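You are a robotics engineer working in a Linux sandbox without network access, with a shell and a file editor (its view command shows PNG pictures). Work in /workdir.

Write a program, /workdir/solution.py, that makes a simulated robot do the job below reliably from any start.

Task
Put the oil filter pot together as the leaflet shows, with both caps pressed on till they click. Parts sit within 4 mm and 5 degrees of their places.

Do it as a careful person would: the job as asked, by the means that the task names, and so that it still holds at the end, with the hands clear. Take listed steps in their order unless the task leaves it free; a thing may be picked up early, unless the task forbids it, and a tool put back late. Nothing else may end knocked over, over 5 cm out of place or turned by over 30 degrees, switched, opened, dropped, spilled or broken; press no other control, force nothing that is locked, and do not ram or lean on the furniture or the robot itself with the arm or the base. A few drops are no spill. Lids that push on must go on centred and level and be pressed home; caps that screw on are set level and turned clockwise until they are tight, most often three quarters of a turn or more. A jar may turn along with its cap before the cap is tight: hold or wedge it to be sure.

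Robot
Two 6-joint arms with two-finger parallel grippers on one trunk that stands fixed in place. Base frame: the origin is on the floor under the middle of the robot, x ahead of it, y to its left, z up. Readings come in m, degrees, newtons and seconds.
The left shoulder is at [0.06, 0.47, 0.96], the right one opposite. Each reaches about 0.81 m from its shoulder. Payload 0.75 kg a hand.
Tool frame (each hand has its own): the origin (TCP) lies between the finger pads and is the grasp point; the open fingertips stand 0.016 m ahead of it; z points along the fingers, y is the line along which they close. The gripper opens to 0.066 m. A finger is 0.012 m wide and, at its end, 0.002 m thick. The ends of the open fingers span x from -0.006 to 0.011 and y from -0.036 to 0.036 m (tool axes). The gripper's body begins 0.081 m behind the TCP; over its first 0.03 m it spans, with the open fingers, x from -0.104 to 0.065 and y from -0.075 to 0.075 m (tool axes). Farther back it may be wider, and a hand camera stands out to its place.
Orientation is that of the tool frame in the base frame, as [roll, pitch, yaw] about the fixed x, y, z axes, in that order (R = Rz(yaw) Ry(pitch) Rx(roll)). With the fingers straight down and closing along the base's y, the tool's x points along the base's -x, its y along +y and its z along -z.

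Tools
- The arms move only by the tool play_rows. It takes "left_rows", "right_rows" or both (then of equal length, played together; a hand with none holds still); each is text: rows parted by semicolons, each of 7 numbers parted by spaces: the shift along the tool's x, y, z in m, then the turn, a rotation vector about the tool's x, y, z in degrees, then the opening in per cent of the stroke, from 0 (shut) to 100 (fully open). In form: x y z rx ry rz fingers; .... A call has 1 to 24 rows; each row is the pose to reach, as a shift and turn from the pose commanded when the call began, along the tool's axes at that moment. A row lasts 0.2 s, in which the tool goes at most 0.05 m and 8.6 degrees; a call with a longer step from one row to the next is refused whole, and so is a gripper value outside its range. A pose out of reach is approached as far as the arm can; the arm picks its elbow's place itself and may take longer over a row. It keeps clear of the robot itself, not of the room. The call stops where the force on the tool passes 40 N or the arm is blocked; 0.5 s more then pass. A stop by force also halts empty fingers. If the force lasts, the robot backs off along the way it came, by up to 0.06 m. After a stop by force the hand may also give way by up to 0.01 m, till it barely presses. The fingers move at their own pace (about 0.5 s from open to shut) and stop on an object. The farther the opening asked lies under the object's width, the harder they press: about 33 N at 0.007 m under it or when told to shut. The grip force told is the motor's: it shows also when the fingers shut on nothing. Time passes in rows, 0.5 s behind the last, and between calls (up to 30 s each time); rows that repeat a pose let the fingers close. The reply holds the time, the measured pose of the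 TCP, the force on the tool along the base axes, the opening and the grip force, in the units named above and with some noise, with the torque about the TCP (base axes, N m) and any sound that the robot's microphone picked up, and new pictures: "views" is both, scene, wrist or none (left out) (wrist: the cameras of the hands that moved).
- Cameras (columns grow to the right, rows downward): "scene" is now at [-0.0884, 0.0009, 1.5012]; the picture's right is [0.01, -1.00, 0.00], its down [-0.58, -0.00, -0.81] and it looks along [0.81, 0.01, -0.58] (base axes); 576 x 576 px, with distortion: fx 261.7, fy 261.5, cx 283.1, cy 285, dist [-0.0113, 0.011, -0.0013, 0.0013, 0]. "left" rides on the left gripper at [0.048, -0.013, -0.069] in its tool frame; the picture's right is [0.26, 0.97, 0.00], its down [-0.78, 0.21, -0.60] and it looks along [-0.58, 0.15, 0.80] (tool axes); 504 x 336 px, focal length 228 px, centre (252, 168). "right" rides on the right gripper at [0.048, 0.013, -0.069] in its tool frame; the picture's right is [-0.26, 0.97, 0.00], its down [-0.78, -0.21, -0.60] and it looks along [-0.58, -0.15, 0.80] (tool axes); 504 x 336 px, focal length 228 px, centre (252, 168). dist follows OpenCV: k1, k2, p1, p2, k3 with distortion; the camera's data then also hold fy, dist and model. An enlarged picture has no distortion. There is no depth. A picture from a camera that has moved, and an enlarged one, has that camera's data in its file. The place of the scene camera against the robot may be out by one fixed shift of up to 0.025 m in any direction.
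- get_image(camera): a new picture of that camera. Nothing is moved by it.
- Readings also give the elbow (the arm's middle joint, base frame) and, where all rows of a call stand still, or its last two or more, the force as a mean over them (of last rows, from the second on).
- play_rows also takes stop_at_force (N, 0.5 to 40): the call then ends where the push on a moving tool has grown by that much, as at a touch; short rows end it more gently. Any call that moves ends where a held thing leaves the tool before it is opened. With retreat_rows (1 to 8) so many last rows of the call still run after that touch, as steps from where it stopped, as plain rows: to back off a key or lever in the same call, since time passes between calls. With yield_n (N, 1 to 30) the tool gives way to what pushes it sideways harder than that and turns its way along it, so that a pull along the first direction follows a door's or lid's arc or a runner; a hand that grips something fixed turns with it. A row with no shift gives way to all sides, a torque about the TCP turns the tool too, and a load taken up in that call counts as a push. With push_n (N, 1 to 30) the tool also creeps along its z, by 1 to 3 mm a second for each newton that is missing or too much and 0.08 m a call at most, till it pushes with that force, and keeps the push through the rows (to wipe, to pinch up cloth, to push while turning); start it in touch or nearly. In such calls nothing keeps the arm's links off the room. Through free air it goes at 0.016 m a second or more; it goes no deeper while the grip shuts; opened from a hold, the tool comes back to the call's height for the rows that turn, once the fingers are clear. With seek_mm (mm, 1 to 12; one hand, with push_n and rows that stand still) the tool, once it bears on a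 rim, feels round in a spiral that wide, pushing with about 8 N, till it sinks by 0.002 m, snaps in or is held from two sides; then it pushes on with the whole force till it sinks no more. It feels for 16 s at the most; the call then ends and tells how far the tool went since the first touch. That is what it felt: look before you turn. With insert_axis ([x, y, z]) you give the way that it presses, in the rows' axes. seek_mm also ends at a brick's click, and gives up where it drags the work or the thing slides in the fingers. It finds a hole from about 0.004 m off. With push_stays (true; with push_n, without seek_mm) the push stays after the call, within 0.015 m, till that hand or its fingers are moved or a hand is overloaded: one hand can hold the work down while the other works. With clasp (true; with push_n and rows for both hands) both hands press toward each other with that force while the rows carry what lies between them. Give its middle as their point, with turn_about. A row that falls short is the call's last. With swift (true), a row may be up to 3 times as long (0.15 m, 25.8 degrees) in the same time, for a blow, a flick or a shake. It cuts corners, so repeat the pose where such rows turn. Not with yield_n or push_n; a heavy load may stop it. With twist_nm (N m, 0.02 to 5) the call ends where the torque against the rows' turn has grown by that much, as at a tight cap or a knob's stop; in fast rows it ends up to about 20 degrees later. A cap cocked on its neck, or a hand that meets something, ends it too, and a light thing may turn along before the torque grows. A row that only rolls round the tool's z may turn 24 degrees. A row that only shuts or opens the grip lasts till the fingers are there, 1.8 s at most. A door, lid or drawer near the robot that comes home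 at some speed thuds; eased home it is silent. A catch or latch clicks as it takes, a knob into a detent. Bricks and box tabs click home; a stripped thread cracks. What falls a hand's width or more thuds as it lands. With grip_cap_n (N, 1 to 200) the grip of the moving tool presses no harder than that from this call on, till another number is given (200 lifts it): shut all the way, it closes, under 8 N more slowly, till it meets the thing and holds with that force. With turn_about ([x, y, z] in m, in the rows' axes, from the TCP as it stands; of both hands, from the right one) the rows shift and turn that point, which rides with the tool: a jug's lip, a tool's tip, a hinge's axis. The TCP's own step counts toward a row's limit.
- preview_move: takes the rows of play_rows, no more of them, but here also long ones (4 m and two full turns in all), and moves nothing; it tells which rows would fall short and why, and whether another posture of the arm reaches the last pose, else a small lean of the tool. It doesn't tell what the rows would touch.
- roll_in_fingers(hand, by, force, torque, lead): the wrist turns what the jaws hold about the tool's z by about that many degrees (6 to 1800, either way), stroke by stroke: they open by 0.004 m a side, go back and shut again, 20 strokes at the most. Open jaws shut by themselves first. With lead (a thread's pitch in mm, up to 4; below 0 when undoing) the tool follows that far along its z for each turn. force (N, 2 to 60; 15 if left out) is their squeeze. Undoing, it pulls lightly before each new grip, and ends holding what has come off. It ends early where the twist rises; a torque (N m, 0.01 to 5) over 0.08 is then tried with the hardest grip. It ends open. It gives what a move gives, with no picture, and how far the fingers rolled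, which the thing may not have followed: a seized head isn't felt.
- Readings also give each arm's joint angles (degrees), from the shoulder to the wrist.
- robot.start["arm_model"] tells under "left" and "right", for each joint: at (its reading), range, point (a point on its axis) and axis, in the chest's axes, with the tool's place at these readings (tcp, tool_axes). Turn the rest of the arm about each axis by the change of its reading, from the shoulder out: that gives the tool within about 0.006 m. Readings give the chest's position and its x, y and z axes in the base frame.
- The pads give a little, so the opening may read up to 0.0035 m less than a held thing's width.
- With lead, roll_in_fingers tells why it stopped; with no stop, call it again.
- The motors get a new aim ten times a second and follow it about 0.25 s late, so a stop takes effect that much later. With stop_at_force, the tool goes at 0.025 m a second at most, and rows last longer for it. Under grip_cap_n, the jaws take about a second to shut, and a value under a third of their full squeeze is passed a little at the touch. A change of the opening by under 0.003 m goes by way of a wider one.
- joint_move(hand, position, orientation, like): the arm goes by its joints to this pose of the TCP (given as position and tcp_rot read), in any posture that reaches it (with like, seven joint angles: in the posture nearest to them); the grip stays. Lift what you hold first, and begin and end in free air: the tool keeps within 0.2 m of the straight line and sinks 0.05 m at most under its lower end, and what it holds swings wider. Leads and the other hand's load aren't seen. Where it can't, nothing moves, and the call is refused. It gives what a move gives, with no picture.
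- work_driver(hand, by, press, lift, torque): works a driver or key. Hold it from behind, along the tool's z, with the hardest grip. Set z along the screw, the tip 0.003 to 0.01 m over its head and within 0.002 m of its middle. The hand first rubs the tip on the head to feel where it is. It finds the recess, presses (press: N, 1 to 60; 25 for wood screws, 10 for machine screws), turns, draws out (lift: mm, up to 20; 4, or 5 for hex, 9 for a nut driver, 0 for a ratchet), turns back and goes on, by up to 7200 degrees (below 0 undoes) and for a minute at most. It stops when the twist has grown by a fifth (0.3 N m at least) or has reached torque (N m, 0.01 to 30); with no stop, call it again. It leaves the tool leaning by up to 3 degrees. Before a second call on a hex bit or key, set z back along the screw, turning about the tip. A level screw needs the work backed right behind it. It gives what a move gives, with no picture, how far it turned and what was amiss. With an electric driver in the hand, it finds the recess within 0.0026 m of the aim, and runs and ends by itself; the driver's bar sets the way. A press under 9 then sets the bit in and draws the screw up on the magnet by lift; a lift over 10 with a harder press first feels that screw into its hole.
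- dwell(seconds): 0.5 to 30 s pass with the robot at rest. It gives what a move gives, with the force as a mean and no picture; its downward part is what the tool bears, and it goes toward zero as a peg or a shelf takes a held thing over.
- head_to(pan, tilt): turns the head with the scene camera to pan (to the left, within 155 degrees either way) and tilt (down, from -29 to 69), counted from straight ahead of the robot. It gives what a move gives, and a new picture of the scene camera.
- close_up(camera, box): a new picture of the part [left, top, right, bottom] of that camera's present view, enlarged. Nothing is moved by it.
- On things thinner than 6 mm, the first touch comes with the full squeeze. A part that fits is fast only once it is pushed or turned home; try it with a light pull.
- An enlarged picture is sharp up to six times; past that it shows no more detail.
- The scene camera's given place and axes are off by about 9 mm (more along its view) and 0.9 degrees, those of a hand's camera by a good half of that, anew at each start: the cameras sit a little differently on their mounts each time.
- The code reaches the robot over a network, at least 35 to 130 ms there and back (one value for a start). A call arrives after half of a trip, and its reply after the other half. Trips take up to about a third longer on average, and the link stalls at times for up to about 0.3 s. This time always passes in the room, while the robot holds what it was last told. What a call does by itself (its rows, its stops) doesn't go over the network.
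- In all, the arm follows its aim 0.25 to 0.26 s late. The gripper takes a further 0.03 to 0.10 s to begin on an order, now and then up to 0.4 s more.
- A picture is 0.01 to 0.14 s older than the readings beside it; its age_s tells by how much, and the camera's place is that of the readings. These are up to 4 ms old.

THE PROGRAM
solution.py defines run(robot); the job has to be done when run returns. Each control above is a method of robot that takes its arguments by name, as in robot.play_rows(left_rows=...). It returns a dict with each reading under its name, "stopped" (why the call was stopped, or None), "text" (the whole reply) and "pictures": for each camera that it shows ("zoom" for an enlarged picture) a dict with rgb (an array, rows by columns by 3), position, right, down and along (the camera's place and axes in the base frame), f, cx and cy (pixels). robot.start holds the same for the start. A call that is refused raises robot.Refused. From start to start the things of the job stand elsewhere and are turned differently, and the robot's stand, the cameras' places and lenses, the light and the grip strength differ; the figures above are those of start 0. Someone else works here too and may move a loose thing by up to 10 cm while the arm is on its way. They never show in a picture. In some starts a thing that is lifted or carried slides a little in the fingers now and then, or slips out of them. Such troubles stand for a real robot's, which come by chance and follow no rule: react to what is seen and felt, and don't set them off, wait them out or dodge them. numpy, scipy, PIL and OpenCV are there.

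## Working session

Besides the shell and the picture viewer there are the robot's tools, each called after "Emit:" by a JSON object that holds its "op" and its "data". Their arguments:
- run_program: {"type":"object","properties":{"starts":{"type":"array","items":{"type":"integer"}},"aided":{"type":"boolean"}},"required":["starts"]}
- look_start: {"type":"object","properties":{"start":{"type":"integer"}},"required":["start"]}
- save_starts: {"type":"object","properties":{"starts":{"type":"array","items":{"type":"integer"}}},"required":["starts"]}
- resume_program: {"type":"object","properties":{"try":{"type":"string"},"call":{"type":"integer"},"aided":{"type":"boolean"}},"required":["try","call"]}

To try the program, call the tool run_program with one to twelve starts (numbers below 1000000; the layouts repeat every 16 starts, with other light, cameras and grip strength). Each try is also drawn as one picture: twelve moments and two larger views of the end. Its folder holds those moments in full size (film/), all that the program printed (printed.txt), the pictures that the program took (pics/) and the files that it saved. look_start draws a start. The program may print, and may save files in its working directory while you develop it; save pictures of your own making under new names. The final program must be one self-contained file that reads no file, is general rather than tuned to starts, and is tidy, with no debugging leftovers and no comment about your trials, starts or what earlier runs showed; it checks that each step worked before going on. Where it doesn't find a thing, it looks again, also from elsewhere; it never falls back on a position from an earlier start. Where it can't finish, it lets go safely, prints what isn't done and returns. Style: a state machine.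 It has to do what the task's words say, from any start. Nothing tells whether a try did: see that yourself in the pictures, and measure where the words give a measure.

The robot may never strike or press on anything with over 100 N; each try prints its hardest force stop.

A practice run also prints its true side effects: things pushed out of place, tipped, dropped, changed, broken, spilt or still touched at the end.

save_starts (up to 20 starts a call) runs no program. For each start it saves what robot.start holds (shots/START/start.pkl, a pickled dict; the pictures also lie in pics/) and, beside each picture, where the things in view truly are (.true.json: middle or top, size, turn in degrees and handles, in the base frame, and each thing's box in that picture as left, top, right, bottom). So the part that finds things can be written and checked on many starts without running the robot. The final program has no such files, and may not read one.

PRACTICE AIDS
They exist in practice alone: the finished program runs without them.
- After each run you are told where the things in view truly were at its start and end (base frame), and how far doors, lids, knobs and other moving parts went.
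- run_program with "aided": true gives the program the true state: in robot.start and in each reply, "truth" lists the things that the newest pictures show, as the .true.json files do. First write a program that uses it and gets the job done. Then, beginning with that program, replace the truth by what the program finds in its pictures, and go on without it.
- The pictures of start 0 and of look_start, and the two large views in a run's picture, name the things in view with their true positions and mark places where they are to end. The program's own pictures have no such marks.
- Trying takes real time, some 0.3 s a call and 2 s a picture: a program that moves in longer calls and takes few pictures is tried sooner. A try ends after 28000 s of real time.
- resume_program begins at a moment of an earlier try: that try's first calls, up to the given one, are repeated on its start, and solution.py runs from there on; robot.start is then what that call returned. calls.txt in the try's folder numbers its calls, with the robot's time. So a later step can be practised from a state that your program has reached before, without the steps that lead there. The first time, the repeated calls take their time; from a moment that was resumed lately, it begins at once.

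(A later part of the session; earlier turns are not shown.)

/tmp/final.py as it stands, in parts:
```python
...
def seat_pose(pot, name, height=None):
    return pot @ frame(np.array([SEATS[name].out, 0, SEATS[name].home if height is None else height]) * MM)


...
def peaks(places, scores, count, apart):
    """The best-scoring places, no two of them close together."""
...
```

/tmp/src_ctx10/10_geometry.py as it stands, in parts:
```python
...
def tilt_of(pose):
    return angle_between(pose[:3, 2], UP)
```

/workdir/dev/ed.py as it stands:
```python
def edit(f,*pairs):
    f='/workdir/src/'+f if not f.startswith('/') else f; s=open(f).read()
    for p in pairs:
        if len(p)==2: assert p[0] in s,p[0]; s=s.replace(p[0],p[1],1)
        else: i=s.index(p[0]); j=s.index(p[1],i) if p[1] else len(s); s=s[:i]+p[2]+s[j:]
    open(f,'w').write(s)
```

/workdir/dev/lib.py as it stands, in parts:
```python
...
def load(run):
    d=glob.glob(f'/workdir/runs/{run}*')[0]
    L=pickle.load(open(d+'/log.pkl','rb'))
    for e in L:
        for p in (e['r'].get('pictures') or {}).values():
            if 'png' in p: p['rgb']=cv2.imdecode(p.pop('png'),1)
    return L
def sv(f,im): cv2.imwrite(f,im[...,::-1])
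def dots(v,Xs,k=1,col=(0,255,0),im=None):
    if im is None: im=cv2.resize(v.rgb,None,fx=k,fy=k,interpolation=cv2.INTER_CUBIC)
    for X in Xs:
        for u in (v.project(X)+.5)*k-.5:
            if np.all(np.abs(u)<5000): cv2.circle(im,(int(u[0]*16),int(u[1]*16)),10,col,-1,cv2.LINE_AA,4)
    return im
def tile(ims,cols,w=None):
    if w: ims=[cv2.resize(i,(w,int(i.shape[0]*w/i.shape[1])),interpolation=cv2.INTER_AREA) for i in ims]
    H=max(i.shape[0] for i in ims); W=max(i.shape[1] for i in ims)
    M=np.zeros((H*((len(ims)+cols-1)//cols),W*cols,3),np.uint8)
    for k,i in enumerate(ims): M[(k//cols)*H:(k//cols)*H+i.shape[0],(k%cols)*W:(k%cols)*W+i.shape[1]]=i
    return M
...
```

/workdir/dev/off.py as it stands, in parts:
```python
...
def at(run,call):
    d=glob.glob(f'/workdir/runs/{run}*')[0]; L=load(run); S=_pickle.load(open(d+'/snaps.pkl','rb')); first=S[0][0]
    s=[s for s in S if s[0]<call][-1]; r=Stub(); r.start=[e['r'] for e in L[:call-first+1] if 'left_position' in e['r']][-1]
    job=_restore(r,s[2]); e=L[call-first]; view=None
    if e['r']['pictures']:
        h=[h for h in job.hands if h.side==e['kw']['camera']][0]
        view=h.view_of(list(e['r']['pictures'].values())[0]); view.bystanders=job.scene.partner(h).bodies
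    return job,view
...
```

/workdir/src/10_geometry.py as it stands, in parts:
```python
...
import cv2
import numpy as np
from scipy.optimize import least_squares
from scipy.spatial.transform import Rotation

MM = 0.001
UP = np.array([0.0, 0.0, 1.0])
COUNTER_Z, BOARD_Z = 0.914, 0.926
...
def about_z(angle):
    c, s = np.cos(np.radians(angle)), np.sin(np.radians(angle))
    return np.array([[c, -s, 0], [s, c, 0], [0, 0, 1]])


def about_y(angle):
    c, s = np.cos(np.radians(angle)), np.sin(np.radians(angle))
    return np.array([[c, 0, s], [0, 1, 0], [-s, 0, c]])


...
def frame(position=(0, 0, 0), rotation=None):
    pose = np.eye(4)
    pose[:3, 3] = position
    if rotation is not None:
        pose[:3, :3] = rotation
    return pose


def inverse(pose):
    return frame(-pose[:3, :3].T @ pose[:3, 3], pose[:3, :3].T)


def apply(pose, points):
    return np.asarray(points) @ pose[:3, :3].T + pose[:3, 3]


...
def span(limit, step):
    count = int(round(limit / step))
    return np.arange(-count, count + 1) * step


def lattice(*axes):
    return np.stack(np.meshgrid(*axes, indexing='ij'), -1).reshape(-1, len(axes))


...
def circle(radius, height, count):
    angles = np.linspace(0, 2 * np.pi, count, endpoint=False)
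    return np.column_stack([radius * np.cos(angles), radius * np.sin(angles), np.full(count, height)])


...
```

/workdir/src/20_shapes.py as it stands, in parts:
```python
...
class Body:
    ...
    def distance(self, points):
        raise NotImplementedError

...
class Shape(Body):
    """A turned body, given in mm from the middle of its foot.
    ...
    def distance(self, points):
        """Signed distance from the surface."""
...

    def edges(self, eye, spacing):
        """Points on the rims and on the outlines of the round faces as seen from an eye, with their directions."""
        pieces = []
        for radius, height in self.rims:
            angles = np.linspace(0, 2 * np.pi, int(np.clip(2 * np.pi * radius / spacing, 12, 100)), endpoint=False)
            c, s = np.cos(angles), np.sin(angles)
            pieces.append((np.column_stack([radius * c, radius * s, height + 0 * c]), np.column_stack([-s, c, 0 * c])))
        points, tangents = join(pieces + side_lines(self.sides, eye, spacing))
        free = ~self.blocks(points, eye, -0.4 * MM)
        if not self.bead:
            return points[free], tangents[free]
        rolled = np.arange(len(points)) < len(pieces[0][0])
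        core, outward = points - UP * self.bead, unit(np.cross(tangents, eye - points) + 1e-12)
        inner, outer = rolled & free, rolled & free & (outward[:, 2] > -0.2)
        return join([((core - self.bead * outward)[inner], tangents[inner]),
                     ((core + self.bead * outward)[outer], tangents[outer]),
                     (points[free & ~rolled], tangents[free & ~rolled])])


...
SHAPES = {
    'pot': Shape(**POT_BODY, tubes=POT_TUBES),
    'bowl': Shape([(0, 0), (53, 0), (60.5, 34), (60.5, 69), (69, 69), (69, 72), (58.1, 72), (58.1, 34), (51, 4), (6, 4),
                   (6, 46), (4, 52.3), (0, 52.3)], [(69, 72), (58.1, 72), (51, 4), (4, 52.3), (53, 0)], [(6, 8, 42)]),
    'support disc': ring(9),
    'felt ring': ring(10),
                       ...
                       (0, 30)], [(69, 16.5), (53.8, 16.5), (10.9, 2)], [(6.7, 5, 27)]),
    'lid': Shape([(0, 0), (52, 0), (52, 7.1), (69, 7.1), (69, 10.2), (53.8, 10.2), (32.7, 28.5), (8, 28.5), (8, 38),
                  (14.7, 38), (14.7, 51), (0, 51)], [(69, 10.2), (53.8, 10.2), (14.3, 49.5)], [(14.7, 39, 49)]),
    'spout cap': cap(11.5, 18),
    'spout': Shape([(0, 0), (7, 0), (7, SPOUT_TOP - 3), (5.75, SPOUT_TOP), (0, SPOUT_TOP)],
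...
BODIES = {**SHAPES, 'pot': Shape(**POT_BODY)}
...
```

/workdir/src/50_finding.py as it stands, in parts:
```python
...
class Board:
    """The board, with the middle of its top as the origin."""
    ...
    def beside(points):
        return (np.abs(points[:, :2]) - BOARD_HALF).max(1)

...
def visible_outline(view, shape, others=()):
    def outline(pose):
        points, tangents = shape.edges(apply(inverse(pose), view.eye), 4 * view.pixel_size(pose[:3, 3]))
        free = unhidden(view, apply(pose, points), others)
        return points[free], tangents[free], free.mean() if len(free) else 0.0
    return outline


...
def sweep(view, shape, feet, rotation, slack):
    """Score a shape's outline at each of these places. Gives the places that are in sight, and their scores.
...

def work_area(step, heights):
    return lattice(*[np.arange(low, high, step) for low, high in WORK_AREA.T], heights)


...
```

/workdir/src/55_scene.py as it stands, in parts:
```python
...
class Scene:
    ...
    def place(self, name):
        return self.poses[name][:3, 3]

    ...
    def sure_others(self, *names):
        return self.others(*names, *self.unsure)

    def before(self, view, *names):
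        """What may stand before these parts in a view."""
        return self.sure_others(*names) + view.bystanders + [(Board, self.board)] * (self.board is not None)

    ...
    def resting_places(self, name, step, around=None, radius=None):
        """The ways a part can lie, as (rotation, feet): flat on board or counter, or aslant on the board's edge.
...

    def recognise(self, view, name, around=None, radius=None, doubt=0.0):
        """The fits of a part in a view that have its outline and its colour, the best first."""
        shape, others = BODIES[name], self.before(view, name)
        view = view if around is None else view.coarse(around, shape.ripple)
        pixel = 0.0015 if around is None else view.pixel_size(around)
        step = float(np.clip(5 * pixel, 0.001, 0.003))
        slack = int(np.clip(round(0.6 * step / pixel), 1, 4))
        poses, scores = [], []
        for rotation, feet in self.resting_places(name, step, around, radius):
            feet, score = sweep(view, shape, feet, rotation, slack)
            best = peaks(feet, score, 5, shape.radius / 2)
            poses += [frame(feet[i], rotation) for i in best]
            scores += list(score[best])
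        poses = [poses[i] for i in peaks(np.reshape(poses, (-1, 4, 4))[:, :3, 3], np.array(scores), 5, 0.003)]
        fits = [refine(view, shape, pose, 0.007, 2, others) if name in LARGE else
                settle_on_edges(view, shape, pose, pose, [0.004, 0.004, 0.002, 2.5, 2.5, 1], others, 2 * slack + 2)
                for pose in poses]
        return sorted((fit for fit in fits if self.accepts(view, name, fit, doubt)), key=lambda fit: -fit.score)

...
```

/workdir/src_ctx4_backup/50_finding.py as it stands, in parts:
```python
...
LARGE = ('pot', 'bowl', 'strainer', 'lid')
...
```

```bash
cd /workdir; cat dev/inject.py dev/drops.py dev/devrun.py dev/mk.sh dev/final.sh dev/off.py dev/insp.py dev/slips.py; ls runs | tail -50
```

```text
# ---- development only: let go of parts on purpose, to practise the recovery
import random as _random
_drop = dict(rng=None, due=None, done=[], name=None)
DROP_P = {'bowl': .4, 'support disc': .5, 'felt ring': .6, 'cartridge': .7, 'clamp cap': .7, 'strainer': .8, 'lid': .9, 'spout cap': 1}
_grasp, _play = Job.grasp, Link.play
def _grasp2(self):
    if _drop['rng'] is None: _drop['rng'] = _random.Random(str(self.link.readings['time_s']) + str(globals().get('DROP_SEED')))
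    name, rng = self.plan.name, _drop['rng']; _drop['due'] = None
    if _drop['done'].count(name) < globals().get('DROP_TIMES', 1) and rng.random() < DROP_P.get(name, 0): _drop['due'] = rng.uniform(*globals().get('DROP_WHEN', (1.0, 6.0)))
    _drop['done'].append(name); _drop['name'] = name
    return _grasp(self)
def _play2(self, **kw):
    if self.holds and _drop['due'] is not None and len(kw) == 1:
        (key, text), = kw.items(); rows = [r.split() for r in text.split(';')]; k = max(int(_drop['due'] / .2), 0)
        if k < len(rows):
            _drop['due'] = None; gap = next(iter(self.holds.values())); rows = (rows + rows[-1:] * 3)[:k + 3]
            for r in rows[k:]: r[6] = '%.1f' % min(100, (gap + .014) / .066 * 100)
            note('INJECT', _drop['name'], k)
            self.readings = self.call('play_rows', **{key: '; '.join(map(' '.join, rows))})
            return _play(self, **{key: '0 0 0 0 0 0 0'})
        _drop['due'] -= len(rows) * .2 + .6
    return _play(self, **kw)
Job.grasp, Link.play = _grasp2, _play2
# drops.py RUN...: each drop, where the part truly was afterwards, and what followed
import glob,pickle,re,sys,numpy as np
N={'bowl':'filter bowl','support disc':'support disc','felt ring':'felt filter ring','cartridge':'charcoal cartridge','clamp cap':'clamp cap','strainer':'mesh strainer','lid':'oil pot lid','spout cap':'spout cap'}
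for r in sys.argv[1:]:
  for d in sorted(glob.glob(f'/workdir/runs/{r}*')):
    print('##',d.split('/')[-1]); T=open(d+'/notes.txt').read(); L=pickle.load(open(d+'/log.pkl','rb')); first=int(T.split()[0])
    for l in T.split('\n'):
        m=re.match(r'(\d+) DROPPED (.*) (\[[^\]]*\]) (stopped|None)',l)
        if m:
            c=int(m[1]); t=[(k,x) for k in range(c-first+1,len(L)) for x in (L[k]['r'].get('truth') or []) if L[k]['r']['pictures'] and x.get('name')==N[m[2]]][:1]
            print(c,'DROPPED',m[2],m[3],'->',[(k+first,{a:b for a,b in x.items() if a not in('name','box','size')}) for k,x in t])
        elif re.search(r'PLAN|SITS|HEARD (?!snap)|END|short|down .*False$',l): print('   ',l[:110])


# ---- development wrapper (not part of the final program)
import pickle as _pickle, base64 as _b64, time as _time, traceback as _tb
np.set_printoptions(suppress=True, linewidth=200, legacy='1.25')
def tilt_of(pose): return angle_between(pose[:3, 2], UP)
class Recorder:
    def __init__(s, robot):
        s._r = robot; s.start = robot.start; s.Refused = robot.Refused; s.log = []; s.truth = {}; s.tag = None; s.notes = []; s.snaps = []; s.sketches = []
        s._note('start', {}, robot.start)
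    def _note(s, name, kw, r):
        r = dict(r); r['pictures'] = {c: {**{k: v for k, v in p.items() if k != 'rgb'}, 'png': cv2.imencode('.png', p['rgb'])[1]} for c, p in (r.get('pictures') or {}).items()}
        s.log.append(dict(name=name, kw=kw, r=r, tag=s.tag))
        if r.get('heard'): note('HEARD', r['heard'])
        for k in r:
            if 'reach' in k: note('REACH', k, r[k])
    def __getattr__(s, name):
        def call(**kw):
            r = getattr(s._r, name)(**kw); s._note(name, kw, r); return r
        return call
    def save(s):
        _pickle.dump(s.log, open('log.pkl', 'wb')); _pickle.dump(s.snaps, open('snaps.pkl', 'wb')); _pickle.dump(s.sketches, open('sketches.pkl', 'wb'))
        open('notes.txt', 'w').write('\n'.join(s.notes) + '\n')
_rec = None
_first = 0
def note(*a):
    if _rec: _rec.notes.append('%d ' % (len(_rec.log) - 1 + _first) + ' '.join(map(str, a)))
def sketch(view, name, fit, others):
    p = visible_outline(view, BODIES[name], others)(fit.pose)[0]
    _rec.sketches.append((len(_rec.log) - 1, name, view.project(apply(fit.pose, p)), fit.pose, view.pose))
def _freeze(x):
    if isinstance(x, Hand): return ('hand', x.side)
    if isinstance(x, Plan): return ('plan', {k: _freeze(v) for k, v in vars(x).items()})
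    if isinstance(x, list): return [_freeze(v) for v in x]
    if isinstance(x, Fit): return ('fit', vars(x))
    if isinstance(x, tuple): return ('tuple', [_freeze(v) for v in x])
    if isinstance(x, Counter): return ('counter', {(str(k[0]), k[1]): v for k, v in x.items()})
    if isinstance(x, Exception): return str(x)
    return x
def _thaw(x, job):
    if isinstance(x, list): return [_thaw(v, job) for v in x]
    if isinstance(x, tuple) and x and isinstance(x[0], str):
        if x[0] == 'fit': return Fit(**x[1])
        if x[0] == 'tuple': return tuple(_thaw(v, job) for v in x[1])
        if x[0] == 'hand': return next(h for h in job.hands if h.side == x[1])
        if x[0] == 'plan': return Plan(**{k: _thaw(v, job) for k, v in x[1].items()})
        if x[0] == 'counter': return Counter({(State[k[0][6:]] if k[0].startswith('State.') else k[0], k[1]): v for k, v in x[1].items()})
    return x
def _snap(job):
    return _pickle.dumps(dict(job={k: _freeze(v) for k, v in vars(job).items() if k not in ('hands', 'scene', 'link')},
        scene={k: v for k, v in vars(job.scene).items() if k not in ('hands', 'surveyed')}, link=dict(sounds=job.link.sounds, holds=job.link.holds),
        hands=[{k: v for k, v in vars(h).items() if k != 'link'} for h in job.hands]))
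def _restore(robot, blob):
    d = _pickle.loads(blob); start = robot.start
    robot.start = {**start, 'pictures': {s: dict(position=[0, 0, 0], right=[1, 0, 0], down=[0, 1, 0], along=[0, 0, 1]) for s in ('left', 'right')}}
    job = Job(robot)
    for h, v in zip(job.hands, d['hands']): vars(h).update(v)
    vars(job.scene).update(d['scene']); vars(job.link).update(d['link']); vars(job).update({k: _thaw(v, job) for k, v in d['job'].items()})
    return job
def run(robot):
    global _rec, _first
    _rec = Recorder(robot); t0 = _time.time()
    try:
        if 'RESUME' in globals():
            _first, state, blob, readings = _pickle.loads(_b64.b64decode(RESUME)); state = State[state]
            if 'left_position' not in _rec.start: _rec.start = {**readings, **_rec.start}
            job = _restore(_rec, blob)
        else: job, state = Job(_rec), State.CALIBRATE
        while state is not State.DONE:
            _rec.tag = state.name; _rec.snaps.append((len(_rec.log) - 1 + _first, state.name, _snap(job), {k: v for k, v in job.link.readings.items() if k != 'pictures'}))
            note('==', state.name, '%.0fs cpu %.0f' % (_time.time() - t0, _time.process_time()))
            if 'STOP' in globals() and STOP(job, state): break
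            state = job.step(state)
        note('END', job.trouble)
    except Exception:
        note(_tb.format_exc()); raise
    finally: _rec.save()
#!/bin/bash
# usage: mk.sh [-r RUN CALL [STATE]] [extra.py ...]
cd /workdir; : > /tmp/resume.py
if [ "$1" = "-r" ]; then python3 - "$2" "$3" > /tmp/resume.py <<'P'
import sys,glob,pickle,base64
S=pickle.load(open(glob.glob(f'/workdir/runs/{sys.argv[1]}*')[0]+'/snaps.pkl','rb'))
c,_,st=sys.argv[2].partition(':')
s=[s for s in S if s[0]==int(c) and (not st or s[1]==st)][0]; print('RESUME = %r'%base64.b64encode(pickle.dumps(s))); print('resume',s[:2],file=sys.stderr)
P
shift 3; fi
cat src/*.py "$@" /tmp/resume.py dev/devrun.py > solution.py; python3 -c "import ast;ast.parse(open('solution.py').read())"
#!/bin/bash
# the final program: src without the notes and sketches
cd /workdir; out=${1:-solution.py}
cat src/*.py | grep -vE '^\s*(note|sketch)\(' > $out
python3 -c "import ast,sys;ast.parse(open('$out').read())" && ! grep -nE '\b(note|sketch)\(' $out; wc -l $out
# offline: rebuild the job at a snapshot and the view of a call
from lib import *
exec(open('/workdir/dev/devrun.py').read().split('def run(robot)')[0])
def note(*a): print(*a)
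def sketch(*a): pass
import lib; lib.note=note; lib.sketch=sketch
class Stub:
    pass
def at(run,call):
    d=glob.glob(f'/workdir/runs/{run}*')[0]; L=load(run); S=_pickle.load(open(d+'/snaps.pkl','rb')); first=S[0][0]
    s=[s for s in S if s[0]<call][-1]; r=Stub(); r.start=[e['r'] for e in L[:call-first+1] if 'left_position' in e['r']][-1]
    job=_restore(r,s[2]); e=L[call-first]; view=None
    if e['r']['pictures']:
        h=[h for h in job.hands if h.side==e['kw']['camera']][0]
        view=h.view_of(list(e['r']['pictures'].values())[0]); view.bystanders=job.scene.partner(h).bodies
    return job,view
def snaps(run):
    d=glob.glob(f'/workdir/runs/{run}*')[0]; L=load(run); S=_pickle.load(open(d+'/snaps.pkl','rb'))
    def snap(i):
        r=Stub(); r.start={**L[0]['r'],**S[i][3]}
        return _restore(r,S[i][2])
    return L,S,snap
# insp.py FIRSTRUN: what the inspections measured
from lib import *
import re
rows={}
for d in sorted(glob.glob('/workdir/runs/*')):
    if os.path.basename(d)[:3]<sys.argv[1] or not os.path.exists(d+'/notes.txt'): continue
    L=open(d+'/notes.txt').read().split('\n')
    for a,b in zip(L,L[1:]):
        m=re.match(r'\d+ SITS ([a-z ]+) (True|False)',b); k=re.match(r'\d+ measured \[(.*?)\] \[(.*?)\] (\S+) (\S+)',a)
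        if m and k:
            off=np.linalg.norm([float(x) for x in k[2].split()]); rows.setdefault(m[1],[]).append('%s%.1f/%+.1f/%.1f%s'%('' if m[2]=='True' else '!'+os.path.basename(d)[:3]+':',off,float(k[3])-SEATS[m[1]].home,float(k[4]),'' if '0' in k[1] else '?'))
for n,r in rows.items(): print(n,' '.join(r),'\n')
import glob,re,sys,numpy as np
for d in sorted(glob.glob('/workdir/runs/0[2-9]*')):
    if d.split('/')[-1]<(sys.argv[1] if len(sys.argv)>1 else '021') or not glob.glob(d+'/notes.txt'): continue
    for l in open(d+'/notes.txt'):
        m=re.match(r'\d+ == (\w+)',l)
        if m: st=m[1]
        m=re.match(r'\d+ PLAN (.*) (left|right) ',l)
        if m: part,hand=m[1],m[2]
        m=re.match(r'(\d+)    (left|right) (.*) sup (\S+) (\S+) seen (\S+) \[(.*)\]',l)
        if m and st=='ALIGN' and m[2]==hand and m[3]==part and float(m[4])>.6 and float(m[5])>.25:
            x=np.array(m[7].split(),float)
            if np.linalg.norm(x[:3])>4.5 or np.linalg.norm(x[3:])>4.5: print(d.split('/')[-1],l.strip())
        if re.search('DROPPED|HEARD (?!snap)|closely .* False|short',l): print(d.split('/')[-1],l.strip()[:150])
005_start3
006_start11
007_start0
008_start0
008_start10
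008_start13
008_start9
009_start11
010_start14
011_start14
011_start3
012_start3
013_start11
014_start11
015_start11
016_start11
017_start11
018_start11
019_start1
020_start1
021_start1
022_start0
023_start13
024_start4
025_start15
025_start2
026_start5
026_start6
026_start7
027_start12
027_start23
027_start8
028_start16
028_start19
028_start26
028_start29
029_start25
029_start27
029_start30
029_start45
030_start41
030_start43
031_start17
031_start18
031_start20
031_start21
032_start17
032_start18
032_start21
032_start43
```

```bash
cd /workdir/dev; export OMP_NUM_THREADS=1 OPENBLAS_NUM_THREADS=1; python3 slips.py 021 | grep -v '^032' | cut -c1-170 | head -70; echo; python3 insp.py 024
```

```text
023_start13 333 closely left bowl False
024_start4 153 closely left strainer False
024_start4 155 closely left strainer False
024_start4 239    left spout cap sup 0.87 0.78 seen 0.76 [-1.7  1.3 -1.5  2.5  5.2]
024_start4 246    left spout cap sup 0.85 0.74 seen 0.68 [ 1.2 -1.2  0.9 -3.3 -3.1]
025_start15 78 closely left support disc False
025_start15 80 closely left support disc False
025_start2 99    left cartridge sup 0.70 0.56 seen 0.83 [-0.2 -0.3 -4.9 -1.  -0.6]
025_start2 160    right lid sup 0.79 0.49 seen 0.46 [ 3.1  3.9 -0.2 -2.2  2. ]
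026_start6 126    left clamp cap sup 0.87 0.75 seen 0.73 [-1.3  0.1  0.1 -4.3  3.3]
026_start7 47 closely left bowl False
026_start7 49 closely left bowl False
026_start7 160 closely left cartridge False
026_start7 162 closely left cartridge False
028_start19 107 closely left clamp cap False
028_start19 109 closely left clamp cap False
028_start26 29 closely left clamp cap False
028_start29 168 closely left cartridge False
028_start29 170 closely left cartridge False
028_start29 390 HEARD pop
029_start25 106 closely left cartridge False
029_start25 108 closely left cartridge False
029_start27 32 closely right spout cap False
029_start27 33 closely right spout cap False
029_start30 43 closely left bowl False
029_start30 45 closely left bowl False
029_start30 54 DROPPED bowl [450. 347. 950.] None ['', '', '', '', '', '', '', '', '', '', '', '', '', '', '', '', '', '', '', '', '', '', '', '', '', '', '', '',
029_start30 68    left bowl sup 0.80 0.77 seen 0.51 [ 0.7 -0.3 -6.9  0.1 -0.5]
030_start43 156    left strainer sup 0.71 0.66 seen 0.58 [ 0.1  0.2 -5.8  0.3 -0.2]
030_start43 178 DROPPED lid [349. -71. 952.] stopped in row 13 (right hand): the held thing left the tool; the commanded pose is now the measured one ['', '', '',
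030_start43 186 closely left lid False
030_start43 188 closely left lid False
031_start17 170 closely right lid False
031_start17 172 closely right lid False
031_start18 139 DROPPED strainer [ 379. -131. 1070.] stopped in row 7 (left hand): the held thing left the tool; the commanded pose is now the measured one ['']
031_start18 159    left strainer sup 0.77 0.73 seen 0.56 [ 0.1 -0.3 -8.8 -0.1 -0.7]
031_start20 247    left spout cap sup 0.87 0.81 seen 0.76 [-1.5  0.2 -3.2  1.7  5.4]
031_start21 148 closely right strainer False
031_start21 150 closely right strainer False

bowl 0.9/+1.6/0.6 1.7/-0.1/0.7 1.6/-0.1/0.2 1.6/+0.5/0.9 2.6/+6.0/1.0 1.7/+1.0/0.4 2.1/+1.0/1.0 1.1/+1.2/0.1 1.8/+0.3/0.4 2.1/+1.6/0.1 1.6/+0.9/0.2 2.0/+1.3/0.3 2.5/-0.3/0.8 1.4/+2.6/0.8 1.2/+2.3/0.8 1.4/+1.5/0.5 1.5/-0.2/0.8 1.8/+0.0/0.1 2.4/+4.2/0.8 1.0/+0.2/0.2 0.5/+1.7/0.4 2.0/+0.7/1.6 1.5/-0.1/0.6 1.0/+0.1/0.9 

support disc 0.9/+0.3/0.2 0.7/+0.4/0.9 1.0/+0.0/1.4 0.5/+0.3/0.9 0.3/+0.9/2.5 0.3/+0.1/0.8 0.8/-0.1/0.0 1.0/+0.2/0.6 1.3/+1.9/1.6 0.0/+0.2/1.1 0.6/-0.2/0.9 0.5/+0.2/0.3 0.7/+0.1/0.8 0.8/+0.7/2.3 0.7/+0.1/0.7 0.6/-0.1/0.8 0.9/+0.4/2.2 0.5/+0.1/1.0 0.7/+0.2/1.4 0.9/+0.0/1.1 0.5/+0.6/1.0 0.6/+0.3/0.4 0.2/+0.9/1.0 0.5/+0.0/1.2 

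felt ring 0.2/+0.5/0.4 0.4/+0.5/0.3 0.4/-0.2/1.4 0.3/-0.2/0.3 0.6/+0.5/1.0 0.5/+0.0/0.4 1.0/-0.2/0.8 0.1/+0.1/0.3 0.7/-0.3/1.8 0.7/+0.3/0.7 0.3/-0.1/0.8 0.1/-0.1/0.7 0.4/+0.0/0.9 0.8/+1.3/1.2 0.2/+0.0/0.9 0.4/+0.1/0.8 0.3/+0.8/0.6 0.6/-0.2/0.9 0.4/-0.2/1.2 0.8/+0.0/0.3 0.5/+0.5/0.4 0.9/+0.4/0.7 0.3/-9.7/1.4 0.3/-0.1/0.8 

cartridge 1.7/-0.7/0.2 1.8/+0.1/2.8 2.2/+0.6/3.2 0.8/+0.1/0.8 1.2/-1.3/2.0 !026:0.5/-0.2/0.2? 0.4/-0.9/2.0 0.5/-0.9/2.0 1.0/-0.5/2.5 1.7/+0.4/2.9 1.9/+2.6/5.4 2.5/+1.2/5.2 !028:2.8/+3.4/7.6 1.8/-2.3/1.3 1.0/-0.6/2.7 2.4/+1.9/6.6 1.8/+2.0/6.8 1.7/-1.0/3.8 0.9/-0.9/2.4 1.0/+0.0/3.1 2.0/-0.3/4.7 1.4/+2.7/10.1 0.9/-0.3/1.4 1.9/-5.0/6.3 1.5/+0.2/3.5 

clamp cap 1.0/+1.6/0.9 1.6/+2.2/0.2 0.9/+1.6/0.8 0.5/+1.2/0.4 1.3/+2.3/0.4 0.4/+1.9/0.2 0.7/+1.4/0.4 1.1/+1.5/0.3 1.1/+1.7/0.2 1.0/+2.0/0.6 1.1/+1.7/0.1 0.7/+1.6/0.8 1.1/+3.3/0.8 1.4/+2.3/0.4 1.2/+2.0/0.5 0.6/+2.1/0.3 1.0/+2.0/0.1 1.6/+2.8/0.3 0.8/+1.6/0.4 0.8/+1.4/0.4 1.1/+2.0/0.3 1.4/+2.1/0.3 0.9/+1.8/0.2 

strainer 0.1/-0.2/0.4 0.3/+0.3/0.2 0.2/-0.5/0.3 0.7/+0.5/0.1 0.3/-1.8/0.7 0.1/-0.9/0.3 0.7/-0.1/0.2 0.9/-0.2/0.1 0.1/-0.2/0.1 0.7/+0.4/0.1 0.6/-0.1/0.2 1.4/-0.2/0.2 0.5/+0.5/0.3 0.1/+0.8/0.1 0.4/-0.2/0.2 0.4/-0.2/0.3 0.4/-0.5/0.1 0.5/-0.1/0.1 0.7/+0.4/0.1 0.6/+0.3/0.2 1.1/-0.4/0.2 0.6/-0.1/0.1 0.9/-0.7/0.7 

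lid 0.7/-0.5/0.4 0.3/+0.9/0.7 0.7/-0.3/0.3 1.9/-0.1/0.4 !026:2.5/+3.7/0.9 0.7/-0.3/0.5 0.1/-0.2/0.1 0.3/-0.3/0.1 1.3/-0.1/0.1 1.4/+0.1/0.3 0.9/+0.3/0.1 0.3/-0.8/0.5 0.5/+0.2/0.0 0.5/-0.3/0.8 0.5/+0.0/0.1 0.3/+0.1/0.2 0.8/-0.1/0.6 0.7/+0.0/0.1 1.3/-0.2/0.4 0.8/-0.4/0.2 0.4/-1.0/1.0 0.2/+0.1/0.5 

spout cap 3.4/+0.9/0.8 1.3/+0.8/1.7 1.3/+2.2/0.6 0.9/+0.2/0.3 0.2/+2.0/1.3 0.8/+2.7/0.6 1.3/+2.1/1.5 0.4/+2.8/1.0 1.2/+2.6/0.2 1.6/+2.3/0.5 1.0/+3.8/2.1 !028:4.4/+2.5/1.9 0.2/+2.8/1.0 0.5/+3.3/1.4 3.2/+2.7/1.6 1.9/+2.3/1.5 0.3/+2.7/1.0 0.6/+1.6/0.6 0.5/+2.4/1.2 1.1/+3.5/1.9 0.4/+2.8/0.6 
```

```bash
cd /workdir/dev; python3 drops.py 032 | cut -c1-260; cat lib.py
```

```text
## 032_start17
    29 PLAN pot left False 1.8 lean 25 [408.  47. 926.]
    45 PLAN bowl left True 3.5 lean 20 [407.  42. 982.]
54 DROPPED bowl [ 390.   63. 1077.] -> [(58, {'centre': [0.407, 0.042, 1.018], 'yaw': 60.0, 'tilt': 0, 'foot_top_z': [0.982, 1.054]})]
    104 END the bowl isn't to be found
## 032_start18
    25 PLAN bowl left True 1.9 lean 15 [410.  80. 982.]
    34 HEARD thud
35 DROPPED bowl [ 439.  245. 1087.] -> [(39, {'centre': [0.438, 0.331, 0.972], 'yaw': 125.0, 'tilt': 0, 'foot_top_z': [0.936, 1.008]})]
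    81 END the bowl isn't to be found
## 032_start21
    25 PLAN pot left False 1.7 lean 25 [420.  86. 926.]
    42 PLAN bowl left True 1.5 lean 20 [423.  83. 982.]
    48 PLAN bowl left True 1.4 lean 20 [423.  83. 982.]
    70 SITS bowl True False
    70 PLAN support disc left True 7.1 lean 30 [ 420.   81. 1026.]
    90 SITS support disc True False
    90 PLAN felt ring left True 3.4 lean 15 [ 421.   83. 1022.]
    100 HEARD thud
101 DROPPED felt ring [ 420.   84. 1088.] -> [(105, {'centre': [0.378, 0.098, 1.017], 'yaw': 51.0, 'tilt': 115, 'foot_top_z': [0.982, 1.052]})]
    105 SITS felt ring True False
    105 PLAN cartridge left True 3.8 lean 15 [ 421.   83. 1020.]
    114 HEARD thud
115 DROPPED cartridge [ 430.  189. 1093.] -> [(119, {'centre': [0.412, 0.258, 0.935], 'yaw': -33.0, 'tilt': 0, 'foot_top_z': [0.926, 0.944]})]
    120 PLAN cartridge left True 3.3 lean 15 [ 421.   83. 1020.]
    139 SITS cartridge True False
    139 PLAN clamp cap left True 1.5 lean 10 [ 421.   83. 1023.]
    150 HEARD thud
151 DROPPED clamp cap [ 464.  177. 1065.] -> [(155, {'centre': [0.464, 0.176, 0.933], 'yaw': 141.0, 'tilt': 0, 'foot_top_z': [0.926, 0.94]})]
    156 PLAN clamp cap left True 2.8 lean 25 [ 421.   83. 1023.]
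    175 SITS clamp cap True True
    175 PLAN strainer right True 5.3 lean 45 [ 419.   84. 1040.]
    187 short None .7
    205 SITS strainer True False
    205 PLAN lid right True 5.7 lean 50 [ 419.   83. 1049.]
217 DROPPED lid [ 406.   60. 1081.] -> [(221, {'centre': [0.401, 0.056, 1.082], 'yaw': -11.0, 'tilt': 0, 'foot_top_z': [1.057, 1.108]})]
    306 END the lid isn't to be found
## 032_start43
    25 PLAN bowl left True 1.1 lean 10 [405. 108. 982.]
    51 SITS bowl True False
    51 PLAN support disc left True 3.4 lean 5 [ 405.  103. 1012.]
    73 SITS support disc True False
    73 PLAN felt ring left True 2.9 lean 5 [ 406.  104. 1012.]
82 DROPPED felt ring [ 465.  282. 1017.] -> [(86, {'centre': [0.441, 0.378, 0.931], 'yaw': -91.0, 'tilt': 0, 'foot_top_z': [0.926, 0.936]})]
    87 PLAN felt ring left True 2.9 lean 5 [ 406.  104. 1012.]
    105 SITS felt ring True False
    105 PLAN cartridge left True 3.2 lean 5 [ 405.  104. 1016.]
    113 HEARD thud
114 DROPPED cartridge [ 402.  268. 1050.] -> [(118, {'centre': [0.383, 0.315, 0.935], 'yaw': -57.0, 'tilt': 0, 'foot_top_z': [0.926, 0.944]})]
    119 PLAN cartridge left True 2.9 lean 5 [ 405.  104. 1016.]
    143 SITS cartridge True False
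    143 PLAN clamp cap left True 0.7 lean 5 [ 410.  104. 1023.]
    166 SITS clamp cap True True
    166 PLAN strainer left True 3.9 lean 35 [ 406.  103. 1040.]
    193 SITS strainer True False
    193 PLAN lid right False 2.9 lean 0 [348. -72. 926.]
    205 PLAN lid left True 1.8 lean 25 [ 408.  106. 1049.]
    213 PLAN lid left True 3.7 lean 40 [ 408.  106. 1049.]
    245 SITS lid True False
    245 PLAN spout cap left True 0.7 lean 0 [ 410.  210. 1028.]
    247 PLAN spout cap left True 1.4 lean 0 [ 410.  210. 1028.]
    256 HEARD thud
257 DROPPED spout cap [ 362.  234. 1035.] -> [(261, {'centre': [0.29, 0.299, 0.935], 'yaw': -33.0, 'tilt': 180, 'foot_top_z': [0.926, 0.944]})]
    262 PLAN spout cap left True 0.2 lean 0 [ 410.  210. 1028.]
    497 END the step ALIGN did not work in 24 tries
import glob,pickle,sys,os,time
for f in sorted(glob.glob('/workdir/src/*.py')): exec(compile(open(f).read(),f,'exec'))
def tilt_of(pose): return angle_between(pose[:3, 2], UP)
def heading(angle): return about_z(angle)[:, 0]
def note(*a): print(*a)
def sketch(*a): pass
def load(run):
    d=glob.glob(f'/workdir/runs/{run}*')[0]
    L=pickle.load(open(d+'/log.pkl','rb'))
    for e in L:
        for p in (e['r'].get('pictures') or {}).values():
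            if 'png' in p: p['rgb']=cv2.imdecode(p.pop('png'),1)
    return L
def sv(f,im): cv2.imwrite(f,im[...,::-1])
def dots(v,Xs,k=1,col=(0,255,0),im=None):
    if im is None: im=cv2.resize(v.rgb,None,fx=k,fy=k,interpolation=cv2.INTER_CUBIC)
    for X in Xs:
        for u in (v.project(X)+.5)*k-.5:
            if np.all(np.abs(u)<5000): cv2.circle(im,(int(u[0]*16),int(u[1]*16)),10,col,-1,cv2.LINE_AA,4)
    return im
def tile(ims,cols,w=None):
    if w: ims=[cv2.resize(i,(w,int(i.shape[0]*w/i.shape[1])),interpolation=cv2.INTER_AREA) for i in ims]
    H=max(i.shape[0] for i in ims); W=max(i.shape[1] for i in ims)
    M=np.zeros((H*((len(ims)+cols-1)//cols),W*cols,3),np.uint8)
    for k,i in enumerate(ims): M[(k//cols)*H:(k//cols)*H+i.shape[0],(k%cols)*W:(k%cols)*W+i.shape[1]]=i
    return M
np.set_printoptions(suppress=True,linewidth=200,legacy='1.25')
```

```bash
cd /workdir; cp -r src /tmp/src_ctx11; cat dev/ed.py; cd dev; python3 - <<'E'
from ed import edit
edit('55_scene.py',
('''    def recognise(self, view, name, around=None, radius=None, doubt=0.0):
        """The fits of a part in a view that have its outline and its colour, the best first."""
''','''    def relief(self, name, points):
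        """These points, each put on the uppermost of counter, board and other parts."""
        heights = np.where(Board.beside(apply(inverse(self.board), points)) < 0, BOARD_Z, COUNTER_Z)
        for shape, pose in self.sure_others(name):
            middle = apply(pose, shape.middle)
            near, levels = np.linalg.norm((points - middle)[:, :2], axis=1) < shape.ball, middle[2] + span(shape.ball, 2 * MM)
            solid = shape.distance(apply(inverse(pose), points[near, None] * [1, 1, 0] + levels[:, None] * UP)) < MM
            heights[near] = np.maximum(heights[near], (solid * levels).max(1))
        return np.column_stack([points[:, :2], heights])

    def landing_places(self, name, step=0.003):
        """The ways a part can lie that has fallen onto others, as (rotation, feet): in its seat, or borne from all sides."""
        shape, seat, pitch = SHAPES[name], seat_pose(self.poses['pot'], name), 6 if name in LARGE else 10
        yield seat[:3, :3], seat[:3, 3] + lattice(span(0.006, step), span(0.006, step), [0])
        sole = lattice(span(shape.foot_radius, 0.009), span(shape.foot_radius, 0.009), [0])
        skin = np.vstack([shape.skin, sole[np.linalg.norm(sole, axis=1) < shape.foot_radius]]) - shape.middle
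        reach, grid = span(0.18, step), span(0.27, step)
        middles = self.place(name) * [1, 1, 0] + lattice(reach, reach, [0])
        relief = self.relief(name, self.place(name) + lattice(grid, grid, [0]))[:, 2].reshape(len(grid), -1) - BOARD_Z
        windows = sliding_window_view(relief.astype(np.float32), (len(reach),) * 2)
        for tilt in np.arange(8) * pitch:
            for heading in np.linspace(0, 360, int(360 * np.sin(np.radians(tilt)) / pitch) + 1, endpoint=False):
                rotation = about_z(heading) @ about_y(tilt)
                points = (skin @ rotation.T).astype(np.float32)
                below = windows[tuple(np.rint(points[:, :2] / step).astype(int).T + len(windows) // 2)].reshape(len(skin), -1)
                heights = (below - points[:, 2:]).max(0)
                touching = below - points[:, 2:] > heights - 0.006
                sides = (circle(1, 0, 8) @ points.T > -step).astype(np.float32)
                borne = (sides @ touching).all(0) & (touching & (below > 0)).any(0)
                yield rotation, middles[borne] + (BOARD_Z + heights[borne, None]) * UP - rotation @ shape.middle

    def recognise(self, view, name, around=None, radius=None, doubt=0.0, landings=()):
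        """The fits of a part in a view that have its outline and its colour, the best first."""
'''),
('''        poses, scores = [], []
        for rotation, feet in self.resting_places(name, step, around, radius):
            feet, score = sweep(view, shape, feet, rotation, slack)
            best = peaks(feet, score, 5, shape.radius / 2)
            poses += [frame(feet[i], rotation) for i in best]
            scores += list(score[best])
        poses = [poses[i] for i in peaks(np.reshape(poses, (-1, 4, 4))[:, :3, 3], np.array(scores), 5, 0.003)]
''','''        poses = likeliest(view, shape, self.resting_places(name, step, around, radius), slack, 5, 0.003)
        poses += likeliest(view, shape, landings, slack, 10, shape.radius / 6)
'''))
edit('50_finding.py',
('''def work_area(step, heights):
''','''def likeliest(view, shape, ways, slack, count, apart):
    """The poses at which a shape's outline fits best, of some ways to lie that are given as (rotation, feet)."""
    poses, scores = [], []
    for rotation, feet in ways:
        feet, score = sweep(view, shape, feet, rotation, slack)
        best = peaks(feet, score, 5, shape.radius / 2)
        poses += [frame(feet[i], rotation) for i in best]
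        scores += list(score[best])
    return [poses[i] for i in peaks(np.reshape(poses, (-1, 4, 4))[:, :3, 3], np.array(scores), count, apart)]


def work_area(step, heights):
'''))
edit('10_geometry.py',('import numpy as np\n','import numpy as np\nfrom numpy.lib.stride_tricks import sliding_window_view\n'))
E
cat > land.py <<'E'
# land.py RUN NAME FIRSTCALL N: the landing search on logged views
from off import *
N={'bowl':'filter bowl','support disc':'support disc','felt ring':'felt filter ring','cartridge':'charcoal cartridge','clamp cap':'clamp cap','strainer':'mesh strainer','lid':'oil pot lid','spout cap':'spout cap'}
run,name,c0,n=sys.argv[1],sys.argv[2],int(sys.argv[3]),int(sys.argv[4]); L=load(run); W=None; ims=[]
for c in [k for k in range(c0,len(L)) if L[k]['name']=='get_image'][:n]:
    job,v=at(run,c); sc=job.scene
    if W is None: t=time.time(); W=list(sc.landing_places(name)); print('ways',len(W),sum(len(f) for _,f in W),'%.1fs'%(time.time()-t))
    t=time.time(); F=sc.recognise(v,name,doubt=.1,landings=W)
    tr=[x for x in L[c]['r'].get('truth') or [] if x['name']==N[name]]
    print(c,'%.1fs'%(time.time()-t),[(x['centre'],x['tilt']) for x in tr])
    for f in F[:4]: print('    ',(apply(f.pose,SHAPES[name].middle)*1e3).round(),round(tilt_of(f.pose),1),'sup %.2f %.2f seen %.2f'%(f.support,f.least,f.seen))
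    ims.append(dots(v,[apply(f.pose,visible_outline(v,BODIES[name],sc.before(v,name))(f.pose)[0]) for f in F[:1]],1))
sv('/tmp/a.png',tile(ims,3))
E
export OMP_NUM_THREADS=1 OPENBLAS_NUM_THREADS=1
python3 land.py 032_start18 bowl 36 4; python3 land.py 032_start17 bowl 55 6; python3 land.py 032_start21 lid 218 6
```

```text
def edit(f,*pairs):
    f='/workdir/src/'+f if not f.startswith('/') else f; s=open(f).read()
    for p in pairs:
        if len(p)==2: assert p[0] in s,p[0]; s=s.replace(p[0],p[1],1)
        else: i=s.index(p[0]); j=s.index(p[1],i) if p[1] else len(s); s=s[:i]+p[2]+s[j:]
    open(f,'w').write(s)
ways 173 194965 9.2s
39 24.8s [([0.438, 0.331, 0.972], 0)]
     [435. 328. 975.] 0.4 sup 0.90 0.85 seen 0.85
41 25.0s [([0.438, 0.331, 0.972], 0)]
     [432. 326. 974.] 0.7 sup 0.82 0.81 seen 0.96
     [418. 325. 983.] 4.1 sup 0.48 0.36 seen 0.96
     [423. 324. 979.] 6.7 sup 0.41 0.38 seen 0.95
43 23.7s [([0.438, 0.331, 0.972], 0)]
     [437. 329. 975.] 0.4 sup 0.93 0.92 seen 0.53
     [435. 331. 976.] 4.8 sup 0.72 0.68 seen 0.50
45 21.9s [([0.438, 0.331, 0.972], 0)]
     [437. 333. 976.] 0.3 sup 0.77 0.72 seen 0.77
ways 173 123001 9.0s
58 19.6s [([0.407, 0.042, 1.018], 0)]
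     [ 406.   48. 1020.] 0.1 sup 0.63 0.58 seen 0.49
     [ 522. -130.  964.] 7.0 sup 0.51 0.34 seen 0.45
61 20.5s [([0.407, 0.042, 1.018], 0)]
     [ 414.   46. 1019.] 0.4 sup 0.57 0.50 seen 0.86
     [448. 251. 963.] 2.6 sup 0.61 0.50 seen 0.32
64 11.4s [([0.407, 0.042, 1.018], 0)]
66 21.2s [([0.407, 0.042, 1.018], 0)]
     [ 411.   43. 1019.] 0.2 sup 0.59 0.56 seen 0.60
69 1.3s [([0.407, 0.042, 1.018], 0)]
71 20.5s [([0.407, 0.042, 1.018], 0)]
     [ 412.   46. 1017.] 0.6 sup 0.65 0.60 seen 0.42
ways 173 46267 6.5s
221 7.7s [([0.401, 0.056, 1.082], 0)]
     [ 420.   16. 1089.] 2.5 sup 0.55 0.36 seen 0.78
223 6.3s [([0.401, 0.056, 1.082], 0)]
     [ 402.   92. 1093.] 5.6 sup 0.37 0.35 seen 1.00
225 2.0s [([0.401, 0.056, 1.082], 0)]
227 6.5s [([0.401, 0.056, 1.082], 0)]
     [ 406.   20. 1090.] 1.7 sup 0.53 0.50 seen 0.93
     [ 425.   80. 1075.] 1.5 sup 0.49 0.45 seen 1.00
229 2.5s [([0.401, 0.056, 1.082], 0)]
231 7.0s [([0.401, 0.056, 1.082], 0)]
```

```bash
cd /workdir/dev; python3 - <<'E'
from ed import edit
edit('55_scene.py',
('''        sole = lattice(span(shape.foot_radius, 0.009), span(shape.foot_radius, 0.009), [0])
        skin = np.vstack([shape.skin, sole[np.linalg.norm(sole, axis=1) < shape.foot_radius]]) - shape.middle
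''','''        skin = np.vstack([shape.skin, shape.underside(0.01)]) - shape.middle
'''))
edit('20_shapes.py',
('''    def edges(self, eye, spacing):
''','''    def underside(self, spacing):
        """Points on the faces that show from below."""
        across, levels = span(self.radius, spacing), np.arange(0, self.height, MM)
        columns = lattice(across, across, levels).reshape(-1, len(levels), 3)
        solid = self.distance(columns) <= 0
        return columns[np.arange(len(columns)), solid.argmax(1)][solid.any(1)]

    def edges(self, eye, spacing):
'''),
('''    'lid': Shape([(0, 0), (52, 0), (52, 7.1), (69, 7.1), (69, 10.2), (53.8, 10.2), (32.7, 28.5), (8, 28.5), (8, 38),
                  (14.7, 38), (14.7, 51), (0, 51)], [(69, 10.2), (53.8, 10.2), (14.3, 49.5)], [(14.7, 39, 49)]),
''','''    'lid': Shape([(0, 25), (31, 25), (48, 9), (48, 0), (52, 0), (52, 7.1), (69, 7.1), (69, 10.2), (53.8, 10.2), (32.7, 28.5),
                  (8, 28.5), (8, 38), (14.7, 38), (14.7, 51), (0, 51)],
                 [(69, 10.2), (53.8, 10.2), (14.3, 49.5)], [(14.7, 39, 49)]),
'''))
E
export OMP_NUM_THREADS=1 OPENBLAS_NUM_THREADS=1
python3 land.py 032_start21 lid 218 6; cp /tmp/a.png /tmp/b.png; python3 land.py 032_start17 bowl 55 2; python3 - <<'E'
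import cv2,numpy as np
a,b=cv2.imread('/tmp/b.png'),cv2.imread('/tmp/a.png'); cv2.imwrite('/tmp/a.png',np.vstack([a,b]))
E
```

```text
ways 173 11605 7.5s
221 4.8s [([0.401, 0.056, 1.082], 0)]
223 4.3s [([0.401, 0.056, 1.082], 0)]
     [ 407.   62. 1084.] 0.5 sup 0.54 0.46 seen 1.00
     [ 406.   98. 1091.] 4.9 sup 0.44 0.35 seen 1.00
     [ 421.   95. 1092.] 3.4 sup 0.41 0.22 seen 1.00
225 1.9s [([0.401, 0.056, 1.082], 0)]
227 4.3s [([0.401, 0.056, 1.082], 0)]
     [ 405.   19. 1089.] 3.3 sup 0.52 0.43 seen 0.92
     [ 425.   80. 1075.] 1.5 sup 0.49 0.45 seen 1.00
229 2.1s [([0.401, 0.056, 1.082], 0)]
231 5.0s [([0.401, 0.056, 1.082], 0)]
     [ 407.   64. 1090.] 7.3 sup 0.58 0.33 seen 0.59
     [ 432.   89. 1088.] 11.7 sup 0.40 0.28 seen 0.76
ways 173 115224 9.1s
58 19.2s [([0.407, 0.042, 1.018], 0)]
     [ 406.   48. 1020.] 0.1 sup 0.63 0.58 seen 0.49
     [ 522. -130.  964.] 7.0 sup 0.51 0.34 seen 0.45
61 19.4s [([0.407, 0.042, 1.018], 0)]
     [ 414.   46. 1019.] 0.4 sup 0.57 0.50 seen 0.86
     [448. 251. 963.] 2.6 sup 0.61 0.50 seen 0.32
```

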